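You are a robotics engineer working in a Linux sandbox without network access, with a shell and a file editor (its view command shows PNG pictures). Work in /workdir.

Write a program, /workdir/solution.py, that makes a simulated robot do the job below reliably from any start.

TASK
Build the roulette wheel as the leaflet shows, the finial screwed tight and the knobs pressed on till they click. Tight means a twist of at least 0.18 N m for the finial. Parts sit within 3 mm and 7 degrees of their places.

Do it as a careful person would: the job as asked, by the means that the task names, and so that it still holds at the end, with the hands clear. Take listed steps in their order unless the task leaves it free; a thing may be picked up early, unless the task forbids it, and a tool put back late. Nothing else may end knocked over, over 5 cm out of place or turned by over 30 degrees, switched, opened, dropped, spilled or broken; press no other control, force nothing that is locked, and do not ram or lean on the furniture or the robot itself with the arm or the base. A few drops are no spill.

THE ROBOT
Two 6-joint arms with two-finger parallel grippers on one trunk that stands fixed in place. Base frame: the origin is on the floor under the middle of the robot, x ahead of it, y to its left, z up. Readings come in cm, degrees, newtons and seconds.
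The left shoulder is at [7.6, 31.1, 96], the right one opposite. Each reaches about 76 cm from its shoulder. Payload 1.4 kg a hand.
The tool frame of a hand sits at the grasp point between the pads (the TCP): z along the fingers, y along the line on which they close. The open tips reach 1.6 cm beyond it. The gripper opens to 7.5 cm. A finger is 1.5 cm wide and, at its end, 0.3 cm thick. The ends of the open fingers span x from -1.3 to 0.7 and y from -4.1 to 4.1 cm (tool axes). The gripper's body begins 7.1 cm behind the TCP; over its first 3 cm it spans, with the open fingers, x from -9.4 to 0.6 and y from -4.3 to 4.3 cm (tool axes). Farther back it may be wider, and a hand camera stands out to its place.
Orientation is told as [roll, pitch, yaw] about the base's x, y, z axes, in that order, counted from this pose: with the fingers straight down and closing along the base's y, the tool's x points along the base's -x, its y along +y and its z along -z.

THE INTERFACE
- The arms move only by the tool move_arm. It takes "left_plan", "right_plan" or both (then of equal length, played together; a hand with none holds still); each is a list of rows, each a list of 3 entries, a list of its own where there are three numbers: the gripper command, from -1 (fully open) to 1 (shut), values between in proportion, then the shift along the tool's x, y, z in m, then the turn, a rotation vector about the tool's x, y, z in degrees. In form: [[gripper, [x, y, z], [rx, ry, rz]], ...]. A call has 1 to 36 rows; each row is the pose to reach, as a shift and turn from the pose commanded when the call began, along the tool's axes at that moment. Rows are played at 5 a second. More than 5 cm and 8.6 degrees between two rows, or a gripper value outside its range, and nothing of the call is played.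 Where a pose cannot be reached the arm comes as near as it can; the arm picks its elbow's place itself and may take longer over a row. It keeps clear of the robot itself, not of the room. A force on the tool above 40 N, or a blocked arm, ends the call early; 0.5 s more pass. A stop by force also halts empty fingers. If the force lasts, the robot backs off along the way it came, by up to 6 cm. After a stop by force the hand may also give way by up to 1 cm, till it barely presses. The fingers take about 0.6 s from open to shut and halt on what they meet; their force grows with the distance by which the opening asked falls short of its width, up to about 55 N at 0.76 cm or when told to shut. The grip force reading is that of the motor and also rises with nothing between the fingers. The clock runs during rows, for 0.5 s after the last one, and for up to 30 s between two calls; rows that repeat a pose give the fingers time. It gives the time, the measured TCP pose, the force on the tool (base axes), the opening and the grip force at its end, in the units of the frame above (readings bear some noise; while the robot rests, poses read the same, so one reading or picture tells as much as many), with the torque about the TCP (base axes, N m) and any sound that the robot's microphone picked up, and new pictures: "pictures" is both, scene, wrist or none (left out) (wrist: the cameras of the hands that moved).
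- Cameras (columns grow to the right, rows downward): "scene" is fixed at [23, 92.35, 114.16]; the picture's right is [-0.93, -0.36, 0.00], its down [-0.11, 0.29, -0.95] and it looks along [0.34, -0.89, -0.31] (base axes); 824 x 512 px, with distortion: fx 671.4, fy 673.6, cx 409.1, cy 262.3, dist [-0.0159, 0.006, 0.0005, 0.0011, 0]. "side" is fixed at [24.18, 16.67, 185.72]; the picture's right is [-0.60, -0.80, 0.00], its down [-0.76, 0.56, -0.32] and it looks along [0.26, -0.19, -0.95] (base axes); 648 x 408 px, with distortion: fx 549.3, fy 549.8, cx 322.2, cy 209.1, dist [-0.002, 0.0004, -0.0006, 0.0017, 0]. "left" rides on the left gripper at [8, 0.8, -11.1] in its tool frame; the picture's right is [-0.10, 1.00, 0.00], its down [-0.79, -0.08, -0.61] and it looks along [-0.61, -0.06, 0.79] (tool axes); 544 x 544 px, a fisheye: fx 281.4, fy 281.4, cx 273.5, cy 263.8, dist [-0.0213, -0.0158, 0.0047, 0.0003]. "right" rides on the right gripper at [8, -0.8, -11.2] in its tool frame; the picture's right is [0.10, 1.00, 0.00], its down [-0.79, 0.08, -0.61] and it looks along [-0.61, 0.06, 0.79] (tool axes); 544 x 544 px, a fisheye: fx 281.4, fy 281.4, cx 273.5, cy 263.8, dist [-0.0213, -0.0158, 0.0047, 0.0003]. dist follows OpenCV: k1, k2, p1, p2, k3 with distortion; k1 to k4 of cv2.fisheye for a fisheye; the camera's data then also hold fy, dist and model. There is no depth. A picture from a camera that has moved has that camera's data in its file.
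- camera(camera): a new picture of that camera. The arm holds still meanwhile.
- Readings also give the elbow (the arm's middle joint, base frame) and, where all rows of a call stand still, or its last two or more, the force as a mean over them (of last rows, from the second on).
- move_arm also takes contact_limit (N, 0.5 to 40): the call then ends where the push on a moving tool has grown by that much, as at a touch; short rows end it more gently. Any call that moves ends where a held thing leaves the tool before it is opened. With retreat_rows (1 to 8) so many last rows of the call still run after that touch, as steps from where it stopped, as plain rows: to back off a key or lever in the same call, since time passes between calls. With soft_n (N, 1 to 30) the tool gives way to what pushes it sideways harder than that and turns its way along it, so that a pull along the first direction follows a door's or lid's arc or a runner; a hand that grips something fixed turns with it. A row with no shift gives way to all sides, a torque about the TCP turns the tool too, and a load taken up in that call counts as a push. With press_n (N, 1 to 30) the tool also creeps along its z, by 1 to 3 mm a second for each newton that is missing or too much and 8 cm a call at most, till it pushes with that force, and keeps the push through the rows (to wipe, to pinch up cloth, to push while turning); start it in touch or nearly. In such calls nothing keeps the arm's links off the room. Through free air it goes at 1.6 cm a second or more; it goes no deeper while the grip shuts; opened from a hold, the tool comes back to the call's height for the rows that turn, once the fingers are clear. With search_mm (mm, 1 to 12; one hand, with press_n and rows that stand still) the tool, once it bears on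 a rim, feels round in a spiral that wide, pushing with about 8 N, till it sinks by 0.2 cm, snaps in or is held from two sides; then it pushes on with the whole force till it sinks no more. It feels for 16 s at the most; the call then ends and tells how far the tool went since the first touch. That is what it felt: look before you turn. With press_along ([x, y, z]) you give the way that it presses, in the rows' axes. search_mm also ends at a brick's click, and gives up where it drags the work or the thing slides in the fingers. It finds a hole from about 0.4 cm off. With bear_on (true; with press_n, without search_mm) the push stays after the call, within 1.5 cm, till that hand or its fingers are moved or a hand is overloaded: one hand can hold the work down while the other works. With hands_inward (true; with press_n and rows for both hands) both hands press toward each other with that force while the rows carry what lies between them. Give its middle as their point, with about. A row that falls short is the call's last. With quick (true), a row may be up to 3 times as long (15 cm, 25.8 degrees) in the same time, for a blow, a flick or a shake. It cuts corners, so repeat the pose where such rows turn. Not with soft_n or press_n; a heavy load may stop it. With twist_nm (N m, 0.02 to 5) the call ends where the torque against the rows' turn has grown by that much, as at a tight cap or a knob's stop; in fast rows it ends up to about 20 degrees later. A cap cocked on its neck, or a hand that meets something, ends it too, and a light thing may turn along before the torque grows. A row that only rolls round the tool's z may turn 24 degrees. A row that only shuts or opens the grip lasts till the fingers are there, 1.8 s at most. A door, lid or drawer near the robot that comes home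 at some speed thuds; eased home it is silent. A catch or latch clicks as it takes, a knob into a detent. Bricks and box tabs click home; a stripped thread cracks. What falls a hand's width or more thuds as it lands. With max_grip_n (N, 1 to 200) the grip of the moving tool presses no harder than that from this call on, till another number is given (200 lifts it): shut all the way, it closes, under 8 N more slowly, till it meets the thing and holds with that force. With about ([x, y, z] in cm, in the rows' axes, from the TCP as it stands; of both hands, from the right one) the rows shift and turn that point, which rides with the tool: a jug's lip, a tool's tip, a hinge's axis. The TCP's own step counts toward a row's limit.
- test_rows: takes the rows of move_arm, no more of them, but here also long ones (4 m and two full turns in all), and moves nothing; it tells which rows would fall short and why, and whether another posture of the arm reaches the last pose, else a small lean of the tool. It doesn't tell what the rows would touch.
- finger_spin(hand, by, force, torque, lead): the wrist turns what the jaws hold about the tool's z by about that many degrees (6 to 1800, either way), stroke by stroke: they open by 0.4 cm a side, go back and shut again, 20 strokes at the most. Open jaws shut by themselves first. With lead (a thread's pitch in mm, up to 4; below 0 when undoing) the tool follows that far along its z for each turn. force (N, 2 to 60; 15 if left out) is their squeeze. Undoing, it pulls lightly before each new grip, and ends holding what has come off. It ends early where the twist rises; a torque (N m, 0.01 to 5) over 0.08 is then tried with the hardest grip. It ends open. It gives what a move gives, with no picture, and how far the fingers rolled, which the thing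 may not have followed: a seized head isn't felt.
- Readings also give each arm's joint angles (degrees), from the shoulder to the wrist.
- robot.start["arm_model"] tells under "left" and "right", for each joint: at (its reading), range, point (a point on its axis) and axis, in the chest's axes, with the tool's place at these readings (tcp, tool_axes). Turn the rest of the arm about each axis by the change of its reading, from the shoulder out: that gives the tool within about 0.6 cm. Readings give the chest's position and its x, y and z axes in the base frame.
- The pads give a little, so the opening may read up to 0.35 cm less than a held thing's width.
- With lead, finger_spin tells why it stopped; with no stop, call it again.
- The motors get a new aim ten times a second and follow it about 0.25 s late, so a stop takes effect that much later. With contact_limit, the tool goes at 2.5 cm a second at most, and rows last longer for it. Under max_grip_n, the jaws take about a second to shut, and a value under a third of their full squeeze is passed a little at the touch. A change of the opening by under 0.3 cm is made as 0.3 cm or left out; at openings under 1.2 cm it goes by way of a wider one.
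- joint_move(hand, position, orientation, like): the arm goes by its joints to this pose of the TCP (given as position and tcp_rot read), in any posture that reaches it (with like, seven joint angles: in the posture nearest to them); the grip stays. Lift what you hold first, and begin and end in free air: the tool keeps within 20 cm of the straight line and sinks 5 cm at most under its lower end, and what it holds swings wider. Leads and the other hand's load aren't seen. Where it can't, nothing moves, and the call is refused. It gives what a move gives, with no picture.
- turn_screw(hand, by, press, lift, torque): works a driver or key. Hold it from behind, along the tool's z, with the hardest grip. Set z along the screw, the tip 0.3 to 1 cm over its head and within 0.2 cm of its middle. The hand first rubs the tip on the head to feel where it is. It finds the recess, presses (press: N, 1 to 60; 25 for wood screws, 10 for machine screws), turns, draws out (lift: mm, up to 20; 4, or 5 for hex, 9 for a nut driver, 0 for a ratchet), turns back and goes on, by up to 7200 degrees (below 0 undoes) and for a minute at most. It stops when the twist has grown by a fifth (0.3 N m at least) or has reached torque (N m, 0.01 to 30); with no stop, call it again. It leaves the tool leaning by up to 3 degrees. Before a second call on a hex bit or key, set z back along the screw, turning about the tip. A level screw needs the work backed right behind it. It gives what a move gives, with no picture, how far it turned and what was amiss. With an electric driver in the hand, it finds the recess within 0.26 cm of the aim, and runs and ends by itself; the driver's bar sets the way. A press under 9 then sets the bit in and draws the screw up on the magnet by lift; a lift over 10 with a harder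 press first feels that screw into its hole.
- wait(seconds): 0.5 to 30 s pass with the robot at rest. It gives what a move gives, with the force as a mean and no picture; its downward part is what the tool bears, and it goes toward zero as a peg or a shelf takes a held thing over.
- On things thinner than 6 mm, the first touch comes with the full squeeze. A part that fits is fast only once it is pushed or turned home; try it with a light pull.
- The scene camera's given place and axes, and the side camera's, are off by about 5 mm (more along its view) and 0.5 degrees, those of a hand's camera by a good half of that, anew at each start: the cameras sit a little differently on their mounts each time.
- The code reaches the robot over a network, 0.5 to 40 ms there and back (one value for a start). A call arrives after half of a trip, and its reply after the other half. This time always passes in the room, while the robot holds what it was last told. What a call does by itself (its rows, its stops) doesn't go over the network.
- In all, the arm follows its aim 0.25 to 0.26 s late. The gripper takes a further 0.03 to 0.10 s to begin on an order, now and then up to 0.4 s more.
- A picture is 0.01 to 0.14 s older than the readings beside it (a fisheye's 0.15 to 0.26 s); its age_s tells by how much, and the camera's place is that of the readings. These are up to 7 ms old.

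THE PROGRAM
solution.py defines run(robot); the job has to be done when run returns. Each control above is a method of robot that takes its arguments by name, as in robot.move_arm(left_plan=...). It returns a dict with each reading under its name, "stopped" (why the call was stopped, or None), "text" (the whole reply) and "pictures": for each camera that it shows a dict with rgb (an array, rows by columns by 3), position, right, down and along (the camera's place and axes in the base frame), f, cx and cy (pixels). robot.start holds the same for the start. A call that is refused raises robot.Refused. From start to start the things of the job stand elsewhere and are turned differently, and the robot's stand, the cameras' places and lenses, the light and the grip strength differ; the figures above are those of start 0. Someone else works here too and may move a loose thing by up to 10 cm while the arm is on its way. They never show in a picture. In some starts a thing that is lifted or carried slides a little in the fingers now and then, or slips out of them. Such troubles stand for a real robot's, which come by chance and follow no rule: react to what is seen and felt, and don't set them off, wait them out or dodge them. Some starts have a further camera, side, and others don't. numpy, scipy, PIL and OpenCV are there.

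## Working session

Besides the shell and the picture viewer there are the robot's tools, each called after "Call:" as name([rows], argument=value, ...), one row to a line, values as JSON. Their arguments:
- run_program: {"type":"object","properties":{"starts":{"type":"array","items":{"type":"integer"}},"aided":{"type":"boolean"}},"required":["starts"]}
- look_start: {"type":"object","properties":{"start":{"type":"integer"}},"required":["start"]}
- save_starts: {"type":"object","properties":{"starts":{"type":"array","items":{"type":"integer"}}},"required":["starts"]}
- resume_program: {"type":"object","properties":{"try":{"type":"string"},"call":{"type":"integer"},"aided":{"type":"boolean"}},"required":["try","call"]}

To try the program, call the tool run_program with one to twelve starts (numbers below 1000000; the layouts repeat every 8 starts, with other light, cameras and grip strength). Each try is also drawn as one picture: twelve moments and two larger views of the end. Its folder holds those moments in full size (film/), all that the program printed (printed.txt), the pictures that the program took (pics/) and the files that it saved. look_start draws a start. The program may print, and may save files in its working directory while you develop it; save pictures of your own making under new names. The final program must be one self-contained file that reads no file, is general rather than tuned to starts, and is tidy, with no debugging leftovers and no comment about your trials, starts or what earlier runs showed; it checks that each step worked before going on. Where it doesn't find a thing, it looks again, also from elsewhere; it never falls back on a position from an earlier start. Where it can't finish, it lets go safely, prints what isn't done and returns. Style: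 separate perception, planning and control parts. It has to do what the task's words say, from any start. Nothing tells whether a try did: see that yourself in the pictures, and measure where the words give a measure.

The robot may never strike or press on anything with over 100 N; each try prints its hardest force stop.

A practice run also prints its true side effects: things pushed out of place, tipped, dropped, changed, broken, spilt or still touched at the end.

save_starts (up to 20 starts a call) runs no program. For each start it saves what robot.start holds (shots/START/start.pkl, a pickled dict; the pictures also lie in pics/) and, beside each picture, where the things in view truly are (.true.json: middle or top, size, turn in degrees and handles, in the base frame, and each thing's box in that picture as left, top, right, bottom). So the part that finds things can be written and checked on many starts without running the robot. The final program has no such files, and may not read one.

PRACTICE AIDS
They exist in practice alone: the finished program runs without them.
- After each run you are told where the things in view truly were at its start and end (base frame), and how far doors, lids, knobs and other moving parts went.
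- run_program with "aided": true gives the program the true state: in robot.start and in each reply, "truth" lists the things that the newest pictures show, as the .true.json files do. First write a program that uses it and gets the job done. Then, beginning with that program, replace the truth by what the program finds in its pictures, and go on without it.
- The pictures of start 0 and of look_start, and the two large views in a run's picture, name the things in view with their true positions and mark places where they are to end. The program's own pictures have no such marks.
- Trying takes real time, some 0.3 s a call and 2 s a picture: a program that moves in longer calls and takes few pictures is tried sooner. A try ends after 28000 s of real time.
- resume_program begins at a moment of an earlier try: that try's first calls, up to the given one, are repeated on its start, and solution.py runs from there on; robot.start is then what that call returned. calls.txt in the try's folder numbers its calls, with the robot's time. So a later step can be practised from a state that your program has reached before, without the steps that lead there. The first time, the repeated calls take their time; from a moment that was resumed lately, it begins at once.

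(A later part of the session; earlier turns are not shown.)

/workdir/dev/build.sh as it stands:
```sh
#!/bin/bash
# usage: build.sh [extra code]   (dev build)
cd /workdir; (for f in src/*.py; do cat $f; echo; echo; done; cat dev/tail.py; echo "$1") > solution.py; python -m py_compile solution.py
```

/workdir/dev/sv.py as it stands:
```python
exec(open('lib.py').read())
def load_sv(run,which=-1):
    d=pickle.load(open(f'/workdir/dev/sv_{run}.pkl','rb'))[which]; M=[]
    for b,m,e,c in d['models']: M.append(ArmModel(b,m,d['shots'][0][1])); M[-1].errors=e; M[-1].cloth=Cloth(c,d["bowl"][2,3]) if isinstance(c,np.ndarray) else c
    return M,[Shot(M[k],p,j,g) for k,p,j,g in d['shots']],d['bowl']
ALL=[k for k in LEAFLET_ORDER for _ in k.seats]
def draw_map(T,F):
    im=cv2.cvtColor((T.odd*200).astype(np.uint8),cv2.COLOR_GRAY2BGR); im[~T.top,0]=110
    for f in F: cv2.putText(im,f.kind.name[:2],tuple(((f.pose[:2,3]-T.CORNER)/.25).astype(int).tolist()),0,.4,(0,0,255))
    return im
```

View /workdir/m1.png

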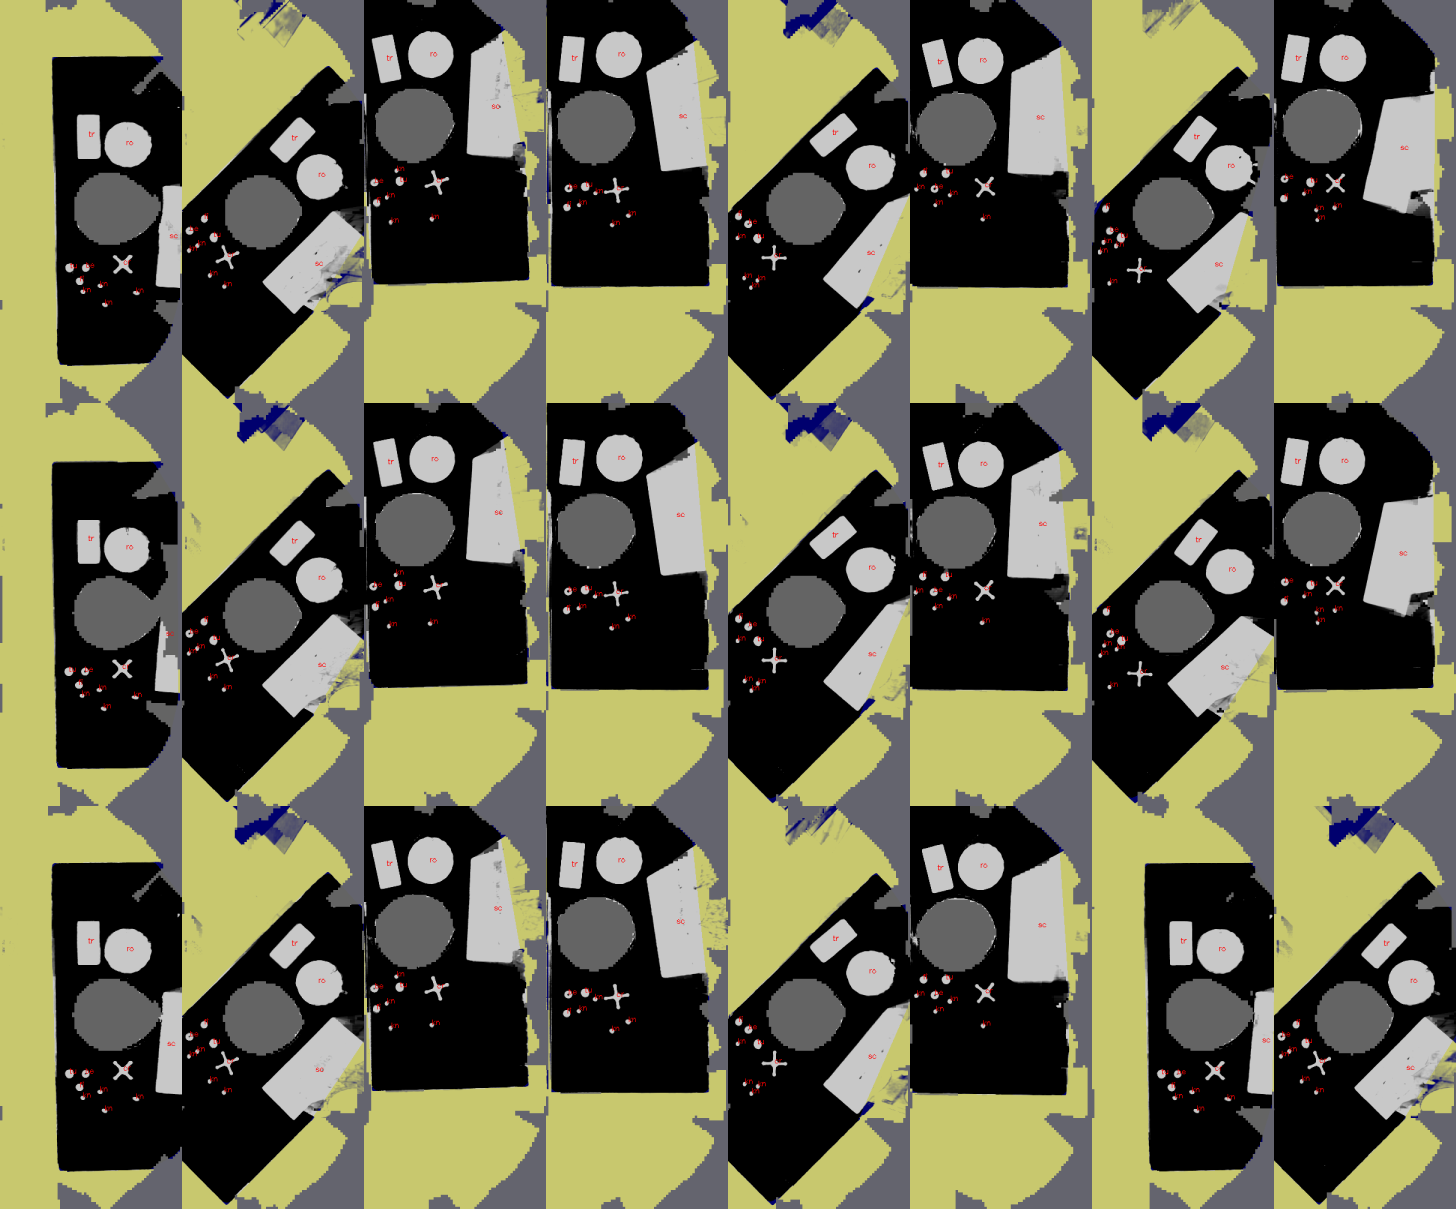

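```bash
cd /workdir/dev; python t10.py 044_start126 044_start118 | cut -c1-900; cd ..; dev/build.sh
```

```text
== 044_start126 [46.74  5.06] 20
  shift ('right', array([41.74, -3.94]), 60) 0.3s
def r l45 c5.3 0s; def r l45 c5.1 0s; def r l25 c1.7 0s; def r l10 c0.8 0s; def r l20 c1.1 0s; def r l10 c0.8 0s; def r l20 c1.3 0s; def r l25 c2.2 0s; bea r l-5 c3.2 1s; rot r l50 c5.8 0s; tur r l10 c0.0 0s; cro l l15 c0.4 0s; fin r l-5 c6.5 1s; [stroke r l10 130 brakes 35 13.0N 3.5s] kno l l5 c1.1 3s; kno l l-5 c5.8 3s; kno* l l-20 c5.5 2s; kno r l5 c0.5 1s; kno* l l-30 c8.3 1s; kno r l10 c2.0 0s;
== 044_start118 [46.41  4.93] 20
  shift ('right', array([40.41, -3.07]), 60) 0.3s
def r l45 c5.2 0s; def r l45 c5.0 0s; def r l25 c1.6 0s; def r l10 c0.8 0s; def r l20 c1.1 0s; def r l10 c0.8 0s; def r l15 c1.1 0s; def r l25 c2.0 0s; bea r l-5 c3.4 1s; rot r l45 c5.7 0s; tur r l10 c0.0 0s; cro l l10 c0.2 0s; tight fin r l-5 c7.1 2s; [stroke r l10 130 brakes 35 13.3N 3.1s] kno l l5 c0.8 3s; kno l l-10 c5.3 2s; kno* l l-25 c6.2 2s; kno r l5 c0.4 1s; kno* l l-30 c9.8 1s; kno r l10 c2.0 1s;
```

Call:
run_program(starts=[140,141,142,143,144,145,146,147])

```text
start 140: the program ran to its end; ended at 1323 s after 629 calls; force stops 0; side effects: none; picture: runs/046_start140/film.png
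truly, at the start (base frame, cm): roulette bowl middle [45.7, 2.4, 76.8], turned -46.0 degrees; ball bearing middle [22.5, 9.0, 74.5], turned -54.0 degrees; roulette rotor middle [72.7, -15.3, 79.0], turned -39.0 degrees; turret middle [26.4, 15.0, 75.7], turned -63.0 degrees; handle cross middle [33.6, 23.0, 74.7], turned 0.0 degrees; ball deflector middle [50.3, -26.1, 76.0], turned -41.0 degrees; ball deflector middle [53.8, -29.1, 76.0], turned -41.0 degrees; ball deflector middle [57.3, -32.1, 76.0], turned -41.0 degrees; ball deflector middle [60.7, -35.1, 76.0], turned -41.0 degrees; ball deflector middle [53.6, -22.3, 76.0], turned -41.0 degrees; ball deflector middle [57.0, -25.3, 76.0], turned -41.0 degrees; ball deflector middle [60.5, -28.3, 76.0], turned -41.0 degrees; ball deflector middle [64.0, -31.3, 76.0], turned -41.0 degrees; finial middle [18.4, 5.9, 75.7], turned -54.0 degrees; handle knob middle [18.1, 15.0, 74.9], turned -52.0 degrees; handle knob middle [24.1, 35.5, 74.9], turned -17.0 degrees
truly, at the end (base frame, cm): roulette bowl middle [42.1, -3.8, 76.8], turned 9.0 degrees; ball bearing middle [42.1, -3.8, 75.5], turned -9.0 degrees; roulette rotor middle [78.9, -11.8, 79.0], turned -39.0 degrees; turret middle [26.4, 15.0, 75.7], turned -63.0 degrees; handle cross middle [33.6, 23.0, 74.7], turned 0.0 degrees; ball deflector middle [51.1, -10.4, 78.0], turned 144.0 degrees; ball deflector middle [43.9, -14.9, 78.0], turned 9.0 degrees; ball deflector middle [48.7, 5.2, 78.0], turned 54.0 degrees; ball deflector middle [33.1, 2.7, 78.0], turned 144.0 degrees; ball deflector middle [35.6, -12.8, 78.0], turned 55.0 degrees; ball deflector middle [53.2, -2.1, 78.0], turned 98.0 degrees; ball deflector middle [31.1, -5.6, 78.0], turned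 98.0 degrees; ball deflector middle [40.4, 7.2, 78.0], turned 8.0 degrees; finial middle [18.4, 5.9, 75.7], turned -54.0 degrees; handle knob middle [18.1, 15.0, 74.9], turned -52.0 degrees; handle knob middle [24.1, 35.5, 74.9], turned -17.0 degrees
Stopped, as the rotor is where no arm can take it from. Not done: rotor, turret, cross, finial, knob, knob, knob, knob, tightening the finial.

start 141: the program ran to its end; ended at 1485 s after 671 calls; force stops 0; side effects: none; picture: runs/046_start141/film.png
truly, at the start (base frame, cm): roulette bowl middle [32.8, -30.3, 76.8], turned -91.0 degrees; ball bearing middle [24.6, -5.4, 74.5], turned -119.0 degrees; roulette rotor middle [43.0, -58.8, 79.0], turned -90.0 degrees; turret middle [29.2, -11.8, 75.7], turned -83.0 degrees; handle cross middle [45.7, -6.5, 74.7], turned -51.0 degrees; ball deflector middle [24.5, -50.3, 76.0], turned -104.0 degrees; ball deflector middle [23.3, -54.7, 76.0], turned -104.0 degrees; ball deflector middle [22.2, -59.2, 76.0], turned -104.0 degrees; ball deflector middle [21.0, -63.6, 76.0], turned -104.0 degrees; ball deflector middle [29.3, -51.5, 76.0], turned -104.0 degrees; ball deflector middle [28.2, -56.0, 76.0], turned -104.0 degrees; ball deflector middle [27.0, -60.4, 76.0], turned -104.0 degrees; ball deflector middle [25.9, -64.9, 76.0], turned -104.0 degrees; finial middle [19.9, -11.7, 75.7], turned -106.0 degrees; handle knob middle [30.9, -2.9, 74.9], turned -66.0 degrees; handle knob middle [17.0, -5.1, 74.9], turned -126.0 degrees
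truly, at the end (base frame, cm): roulette bowl middle [32.3, -31.7, 76.8], turned -146.0 degrees; ball bearing middle [32.2, -31.7, 75.5], turned -50.0 degrees; roulette rotor middle [32.2, -31.7, 81.0], turned 113.0 degrees; turret middle [32.2, -31.6, 82.1], turned 42.0 degrees; handle cross middle [32.1, -31.7, 84.5], turned 116.0 degrees; ball deflector middle [23.0, -37.9, 78.0], turned -56.0 degrees; ball deflector middle [43.2, -33.8, 78.0], turned -11.0 degrees; ball deflector middle [34.3, -20.7, 78.0], turned -101.0 degrees; ball deflector middle [38.5, -40.9, 78.0], turned 35.0 degrees; ball deflector middle [26.0, -22.5, 78.0], turned 35.0 degrees; ball deflector middle [41.5, -25.5, 78.0], turned -56.0 degrees; ball deflector middle [30.2, -42.7, 78.0], turned -100.0 degrees; ball deflector middle [21.3, -29.6, 78.0], turned -11.0 degrees; finial middle [32.2, -31.7, 86.7], turned 16.0 degrees; handle knob middle [28.0, -33.7, 85.3], turned -130.0 degrees; handle knob middle [34.2, -35.8, 85.3], turned -102.0 degrees
The wheel is built.

start 142: the program ran to its end; ended at 1749 s after 772 calls; force stops 0; side effects: none; picture: runs/046_start142/film.png
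truly, at the start (base frame, cm): roulette bowl middle [47.5, 4.5, 76.8], turned -43.0 degrees; ball bearing middle [22.4, 11.8, 74.5], turned -20.0 degrees; roulette rotor middle [71.6, -14.8, 79.0], turned -51.0 degrees; turret middle [27.0, 14.7, 75.7], turned -44.0 degrees; handle cross middle [34.8, 28.4, 74.7], turned 2.0 degrees; ball deflector middle [51.2, -22.8, 76.0], turned -54.0 degrees; ball deflector middle [53.9, -26.5, 76.0], turned -54.0 degrees; ball deflector middle [56.7, -30.2, 76.0], turned -54.0 degrees; ball deflector middle [59.4, -33.9, 76.0], turned -54.0 degrees; ball deflector middle [55.2, -19.9, 76.0], turned -54.0 degrees; ball deflector middle [58.0, -23.6, 76.0], turned -54.0 degrees; ball deflector middle [60.7, -27.3, 76.0], turned -54.0 degrees; ball deflector middle [63.4, -31.0, 76.0], turned -54.0 degrees; finial middle [20.5, 2.8, 75.7], turned -9.0 degrees; handle knob middle [18.2, 20.9, 74.9], turned -31.0 degrees; handle knob middle [19.8, 16.8, 74.9], turned -56.0 degrees
truly, at the end (base frame, cm): roulette bowl middle [43.9, -4.6, 76.8], turned 10.0 degrees; ball bearing middle [43.9, -4.6, 75.5], turned 146.0 degrees; roulette rotor middle [44.0, -4.6, 81.0], turned 94.0 degrees; turret middle [43.9, -4.6, 82.1], turned 153.0 degrees; handle cross middle [43.9, -4.6, 84.5], turned 124.0 degrees; ball deflector middle [53.1, -11.0, 78.0], turned 146.0 degrees; ball deflector middle [45.9, -15.6, 78.0], turned 9.0 degrees; ball deflector middle [54.9, -2.6, 78.0], turned 100.0 degrees; ball deflector middle [34.8, 1.7, 78.0], turned 145.0 degrees; ball deflector middle [37.6, -13.8, 78.0], turned 55.0 degrees; ball deflector middle [32.9, -6.6, 78.0], turned 100.0 degrees; ball deflector middle [41.9, 6.3, 78.0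], turned 10.0 degrees; ball deflector middle [50.3, 4.6, 78.0], turned 55.0 degrees; finial middle [44.0, -4.6, 86.7], turned 3.0 degrees; handle knob middle [40.1, -7.2, 85.3], turned -8.0 degrees; handle knob middle [41.3, -0.8, 85.3], turned -174.0 degrees
The wheel is built.

start 143: the program ran to its end; ended at 1632 s after 752 calls; force stops 0; side effects: none; picture: runs/046_start143/film.png
truly, at the start (base frame, cm): roulette bowl middle [33.8, -30.9, 76.8], turned -92.0 degrees; ball bearing middle [18.9, -9.2, 74.5], turned -76.0 degrees; roulette rotor middle [43.0, -59.0, 79.0], turned -83.0 degrees; turret middle [29.5, -7.8, 75.7], turned -116.0 degrees; handle cross middle [40.0, -7.5, 74.7], turned -45.0 degrees; ball deflector middle [19.8, -52.5, 76.0], turned -80.0 degrees; ball deflector middle [20.6, -57.0, 76.0], turned -80.0 degrees; ball deflector middle [21.4, -61.5, 76.0], turned -80.0 degrees; ball deflector middle [22.2, -66.0, 76.0], turned -80.0 degrees; ball deflector middle [24.8, -51.6, 76.0], turned -80.0 degrees; ball deflector middle [25.6, -56.1, 76.0], turned -80.0 degrees; ball deflector middle [26.4, -60.7, 76.0], turned -80.0 degrees; ball deflector middle [27.1, -65.2, 76.0], turned -80.0 degrees; finial middle [18.4, -1.0, 75.7], turned -115.0 degrees; handle knob middle [26.7, -3.2, 74.9], turned -78.0 degrees; handle knob middle [32.1, 7.7, 74.9], turned -60.0 degrees
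truly, at the end (base frame, cm): roulette bowl middle [33.3, -31.8, 76.8], turned -130.0 degrees; ball bearing middle [33.3, -31.8, 75.5], turned 5.0 degrees; roulette rotor middle [33.3, -31.8, 81.0], turned 128.0 degrees; turret middle [33.2, -31.8, 82.1], turned 11.0 degrees; handle cross middle [33.2, -31.8, 84.5], turned 124.0 degrees; ball deflector middle [24.8, -24.7, 78.0], turned 50.0 degrees; ball deflector middle [32.3, -20.7, 78.0], turned -85.0 degrees; ball deflector middle [22.2, -32.8, 78.0], turned 5.0 degrees; ball deflector middle [41.8, -39.0, 78.0], turned -130.0 degrees; ball deflector middle [40.5, -23.3, 78.0], turned -40.0 degrees; ball deflector middle [26.1, -40.4, 78.0], turned -41.0 degrees; ball deflector middle [44.4, -30.9, 78.0], turned 5.0 degrees; ball deflector middle [34.3, -42.9, 78.0], turned -85.0 degrees; finial middle [33.3, -31.8, 86.7], turned -18.0 degrees; handle knob middle [35.8, -35.6, 85.3], turned -172.0 degrees; handle knob middle [29.4, -34.4, 85.3], turned -126.0 degrees
The wheel is built.

start 144: the program ran to its end; ended at 1843 s after 825 calls; force stops 0; side effects: none; picture: runs/046_start144/film.png
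truly, at the start (base frame, cm): roulette bowl middle [59.9, 4.3, 76.8], turned -91.0 degrees; ball bearing middle [49.1, 28.5, 74.5], turned -85.0 degrees; roulette rotor middle [67.3, -22.5, 79.0], turned -92.0 degrees; turret middle [42.5, 28.5, 75.7], turned -119.0 degrees; handle cross middle [65.0, 27.5, 74.7], turned -45.0 degrees; ball deflector middle [48.8, -19.2, 76.0], turned -89.0 degrees; ball deflector middle [48.9, -23.8, 76.0], turned -89.0 degrees; ball deflector middle [48.9, -28.4, 76.0], turned -89.0 degrees; ball deflector middle [49.0, -33.0, 76.0], turned -89.0 degrees; ball deflector middle [53.8, -19.2, 76.0], turned -89.0 degrees; ball deflector middle [53.9, -23.8, 76.0], turned -89.0 degrees; ball deflector middle [53.9, -28.4, 76.0], turned -89.0 degrees; ball deflector middle [54.0, -33.0, 76.0], turned -89.0 degrees; finial middle [46.6, 34.2, 75.7], turned -92.0 degrees; handle knob middle [55.1, 36.3, 74.9], turned -79.0 degrees; handle knob middle [56.8, 44.1, 74.9], turned -95.0 degrees
truly, at the end (base frame, cm): roulette bowl middle [51.5, 6.2, 76.8], turned 17.0 degrees; ball bearing middle [51.5, 6.1, 75.5], turned 115.0 degrees; roulette rotor middle [51.5, 6.1, 81.0], turned -14.0 degrees; turret middle [51.4, 6.1, 82.1], turned -99.0 degrees; handle cross middle [51.4, 6.2, 84.5], turned -28.0 degrees; ball deflector middle [62.1, 9.4, 78.0], turned -72.0 degrees; ball deflector middle [61.3, 1.0, 78.0], turned -28.0 degrees; ball deflector middle [41.6, 11.4, 78.0], turned 153.0 degrees; ball deflector middle [40.8, 2.8, 78.0], turned 108.0 degrees; ball deflector middle [54.8, -4.5, 78.0], turned 16.0 degrees; ball deflector middle [56.7, 16.0, 78.0], turned -117.0 degrees; ball deflector middle [48.2, 16.8, 78.0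], turned 17.0 degrees; ball deflector middle [46.3, -3.7, 78.0], turned 62.0 degrees; finial middle [51.5, 6.1, 86.7], turned -95.0 degrees; handle knob middle [55.5, 4.0, 85.3], turned 65.0 degrees; handle knob middle [53.6, 10.3, 85.3], turned 102.0 degrees
The wheel is built.

start 145: the program ran to its end; ended at 2025 s after 841 calls; force stops 0; side effects: none; picture: runs/046_start145/film.png
truly, at the start (base frame, cm): roulette bowl middle [47.4, 4.2, 76.8], turned -45.0 degrees; ball bearing middle [17.7, 12.0, 74.5], turned -66.0 degrees; roulette rotor middle [71.6, -11.0, 79.0], turned -41.0 degrees; turret middle [27.6, 14.7, 75.7], turned -43.0 degrees; handle cross middle [33.5, 22.9, 74.7], turned -23.0 degrees; ball deflector middle [53.6, -22.8, 76.0], turned -48.0 degrees; ball deflector middle [56.7, -26.2, 76.0], turned -48.0 degrees; ball deflector middle [59.8, -29.6, 76.0], turned -48.0 degrees; ball deflector middle [62.8, -33.0, 76.0], turned -48.0 degrees; ball deflector middle [57.3, -19.4, 76.0], turned -48.0 degrees; ball deflector middle [60.4, -22.9, 76.0], turned -48.0 degrees; ball deflector middle [63.5, -26.3, 76.0], turned -48.0 degrees; ball deflector middle [66.6, -29.7, 76.0], turned -48.0 degrees; finial middle [23.7, 7.0, 75.7], turned -18.0 degrees; handle knob middle [17.4, 20.2, 74.9], turned -43.0 degrees; handle knob middle [20.9, 18.1, 74.9], turned -16.0 degrees
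truly, at the end (base frame, cm): roulette bowl middle [43.8, -4.6, 76.8], turned 9.0 degrees; ball bearing middle [43.8, -4.6, 75.5], turned 76.0 degrees; roulette rotor middle [43.8, -4.6, 81.0], turned 11.0 degrees; turret middle [43.8, -4.5, 82.1], turned -40.0 degrees; handle cross middle [43.8, -4.5, 84.5], turned -56.0 degrees; ball deflector middle [45.5, -15.7, 78.0], turned 9.0 degrees; ball deflector middle [54.8, -2.9, 78.0], turned 98.0 degrees; ball deflector middle [32.7, -6.4, 78.0], turned 99.0 degrees; ball deflector middle [50.4, 4.3, 78.0], turned 54.0 degrees; ball deflector middle [52.8, -11.2, 78.0], turned 144.0 degrees; ball deflector middle [37.3, -13.6, 78.0], turned 54.0 degrees; ball deflector middle [34.8, 1.9, 78.0], turned -36.0 degrees; ball deflector middle [42.0, 6.4, 78.0], turned 9.0 degrees; finial middle [43.8, -4.6, 86.7], turned -66.0 degrees; handle knob middle [40.0, -7.1, 85.3], turned 170.0 degrees; handle knob middle [41.3, -0.7, 85.3], turned -38.0 degrees
The wheel is built.

start 146: the program ran to its end; ended at 1815 s after 822 calls; force stops 0; side effects: none; picture: runs/046_start146/film.png
truly, at the start (base frame, cm): roulette bowl middle [34.1, -30.6, 76.8], turned -91.0 degrees; ball bearing middle [17.6, -7.4, 74.5], turned -86.0 degrees; roulette rotor middle [42.3, -59.8, 79.0], turned -89.0 degrees; turret middle [28.1, -7.8, 75.7], turned -94.0 degrees; handle cross middle [43.6, -6.9, 74.7], turned -18.0 degrees; ball deflector middle [22.8, -51.2, 76.0], turned -100.0 degrees; ball deflector middle [22.0, -55.7, 76.0], turned -100.0 degrees; ball deflector middle [21.2, -60.3, 76.0], turned -100.0 degrees; ball deflector middle [20.4, -64.8, 76.0], turned -100.0 degrees; ball deflector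 middle [27.7, -52.1, 76.0], turned -100.0 degrees; ball deflector middle [26.9, -56.6, 76.0], turned -100.0 degrees; ball deflector middle [26.1, -61.1, 76.0], turned -100.0 degrees; ball deflector middle [25.3, -65.7, 76.0], turned -100.0 degrees; finial middle [18.2, 0.9, 75.7], turned -86.0 degrees; handle knob middle [26.8, -12.2, 74.9], turned -75.0 degrees; handle knob middle [40.9, 8.2, 74.9], turned -94.0 degrees
truly, at the end (base frame, cm): roulette bowl middle [34.2, -30.6, 76.8], turned -91.0 degrees; roulette rotor middle [34.2, -30.6, 81.0], turned 133.0 degrees; turret middle [34.1, -30.6, 82.1], turned 44.0 degrees; handle cross middle [34.2, -30.6, 84.5], turned 133.0 degrees; ball deflector middle [41.9, -38.7, 78.0], turned -46.0 degrees; ball deflector middle [26.4, -22.6, 78.0], turned -46.0 degrees; ball deflector middle [45.3, -30.8, 78.0], turned -91.0 degrees; ball deflector middle [23.0, -30.4, 78.0], turned 89.0 degrees; ball deflector middle [34.4, -19.4, 78.0], turned -1.0 degrees; ball deflector middle [33.9, -41.8, 78.0], turned -2.0 degrees; ball deflector middle [42.2, -22.9, 78.0], turned 44.0 degrees; ball deflector middle [26.1, -38.3, 78.0], turned 43.0 degrees; finial middle [34.2, -30.6, 86.7], turned 8.0 degrees; handle knob middle [37.5, -27.4, 85.3], turned -125.0 degrees; handle knob middle [37.3, -33.9, 85.3], turned -146.0 degrees; handle knob middle [30.8, -33.7, 85.3], turned -130.0 degrees
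The wheel is built.

start 147: the program ran to its end; ended at 2280 s after 1172 calls; force stops 0; side effects: none; picture: runs/046_start147/film.png
truly, at the start (base frame, cm): roulette bowl middle [32.9, -30.8, 76.8], turned -89.0 degrees; ball bearing middle [22.3, -5.6, 74.5], turned -118.0 degrees; roulette rotor middle [42.8, -61.1, 79.0], turned -94.0 degrees; turret middle [29.3, -6.4, 75.7], turned -73.0 degrees; handle cross middle [42.5, -4.9, 74.7], turned -10.0 degrees; ball deflector middle [20.3, -52.5, 76.0], turned -84.0 degrees; ball deflector middle [20.7, -57.1, 76.0], turned -84.0 degrees; ball deflector middle [21.2, -61.7, 76.0], turned -84.0 degrees; ball deflector middle [21.6, -66.3, 76.0], turned -84.0 degrees; ball deflector middle [25.3, -52.0, 76.0], turned -84.0 degrees; ball deflector middle [25.7, -56.6, 76.0], turned -84.0 degrees; ball deflector middle [26.2, -61.2, 76.0], turned -84.0 degrees; ball deflector middle [26.6, -65.8, 76.0], turned -84.0 degrees; finial middle [21.7, 2.2, 75.7], turned -79.0 degrees; handle knob middle [33.5, -3.7, 74.9], turned -86.0 degrees; handle knob middle [40.5, 9.4, 74.9], turned -102.0 degrees
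truly, at the end (base frame, cm): roulette bowl middle [38.6, -30.0, 76.8], turned -90.0 degrees; ball bearing middle [38.6, -30.0, 75.5], turned -56.0 degrees; roulette rotor middle [38.6, -29.9, 81.0], turned 68.0 degrees; turret middle [38.6, -29.9, 82.1], turned 63.0 degrees; handle cross middle [38.6, -29.9, 84.5], turned 73.0 degrees; ball deflector middle [30.7, -37.9, 78.0], turned 45.0 degrees; ball deflector middle [49.7, -29.9, 78.0], turned 91.0 degrees; ball deflector middle [27.4, -30.0, 78.0], turned 91.0 degrees; ball deflector middle [46.4, -22.1, 78.0], turned 46.0 degrees; ball deflector middle [38.7, -41.1, 78.0], turned 0.0 degrees; ball deflector middle [38.5, -18.8, 78.0], turned 0.0 degrees; ball deflector middle [46.6, -37.8, 78.0], turned -44.0 degrees; ball deflector middle [30.6, -22.2, 78.0], turned -44.0 degrees; finial middle [38.6, -29.9, 86.7], turned -12.0 degrees; handle knob middle [34.2, -28.5, 85.3], turned -128.0 degrees; handle knob middle [39.9, -25.5, 85.3], turned -110.0 degrees
The wheel is built.
```

```bash
cd /workdir; wc -l src/*; ls runs | tail -12; for s in 141 142 143 144 145 146 147; do echo "== $s"; grep -E "TROUBLE|STOPPED|SHORT|REFUSED|SLID|no shot|END|Traceback" runs/046_start$s/notes.txt | cut -c1-170 | head -12; done
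```

```text
    24 src/00_head.py
   280 src/10_geometry.py
   304 src/20_models.py
   229 src/30_vision.py
   200 src/35_calibration.py
   193 src/37_table.py
   133 src/39_world.py
    86 src/40_strays.py
   159 src/50_space.py
   226 src/52_grasps.py
   179 src/53_wheel.py
    58 src/55_views.py
   158 src/60_arm.py
   111 src/70_cell.py
    73 src/75_seeker.py
   193 src/80_fitter.py
   166 src/85_turner.py
   163 src/90_job.py
  2935 total
045_start132
045_start133
045_start136
045_start137
046_start140
046_start141
046_start142
046_start143
046_start144
046_start145
046_start146
046_start147
== 141
[671 1054s] END
== 142
[348 479s] TROUBLE the turret is not where it was look:2463 <approach:2484 <take:2496 <attempt:2870 <fetch:2864
[772 1200s] END
== 143
[270 368s] TROUBLE the bearing is not where it was look:2463 <approach:2488 <take:2496 <attempt:2870 <fetch:2864
[292 394s] SHORT right hand out of reach, approached as far as the arm can: row 3 (row 3: the arm would meet the robot's body; short by 0.6 cm and 1.0 degrees)
[292 394s] no shot the right arm was stopped: out of reach
[636 943s] SLID 0.93 0.49 [ 0.3  -0.03 -0.51  0.1   1.34 -0.02]
[649 985s] SLID 0.87 0.44 [-0.26  0.01  0.63  0.18  5.08 -0.04]
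[662 1017s] TROUBLE a knob does not click on click_on:2616 <seat:2569 <put:2533 <attempt:2870 <fetch:2865
[752 1165s] END
== 144
[180 255s] TROUBLE the deflector does not seem to sit in its seat confirm:2636 <seat:2576 <put:2533 <attempt:2870 <fetch:2865
[825 1228s] END
== 145
[151 259s] TROUBLE the deflector does not go into its seat seat:2567 <put:2533 <attempt:2870 <fetch:2865 <advance:2848
[436 620s] SLID 0.89 0.71 [0.3  0.01 0.52 0.45 1.92 0.12]
[841 1326s] END
== 146
[354 479s] TROUBLE the finial is not where it was look:2463 <approach:2490 <take:2496 <attempt:2870 <fetch:2864
[386 523s] TROUBLE the finial is not where it was look:2463 <approach:2490 <take:2496 <attempt:2870 <fetch:2864
[418 563s] TROUBLE the finial is not where it was look:2463 <approach:2490 <take:2496 <attempt:2870 <fetch:2864
[449 601s] TROUBLE the finial is not where it was look:2463 <approach:2475 <take:2496 <attempt:2870 <fetch:2864
[480 643s] TROUBLE the finial is not where it was look:2463 <approach:2475 <take:2496 <attempt:2870 <fetch:2864
[701 1036s] SHORT left hand out of reach, approached as far as the arm can: row 3 (row 3: the arm would meet the other arm; short by 0.8 cm and 1.0 degrees)
[701 1036s] TROUBLE the left arm was stopped: out of reach play:2207 <press:2241 <tighten:2727 <screw:2909 <advance:2846
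[822 1243s] END
== 147
[85 155s] TROUBLE the bowl is not where it was look:2463 <seat:2558 <put:2533 <attempt:2870 <fetch:2865
[320 422s] STOPPED move_arm stopped in row 4 (right hand): the held thing left the tool; the commanded pose is now the measured one
[320 422s] TROUBLE the turret slipped out of the fingers play:2205 <follow:2211 <travel:2268 <go:2273 <seat:2557
[376 498s] SLID 0.97 0.64 [ 0.15  0.01 -0.18 -0.12  0.4  -0.12]
[779 1184s] TROUBLE the finial does not come tight tighten:2731 <screw:2909 <advance:2846 <build:2830
[987 1543s] TROUBLE the finial does not come tight tighten:2731 <screw:2909 <advance:2846 <build:2830
[1172 1819s] END
```

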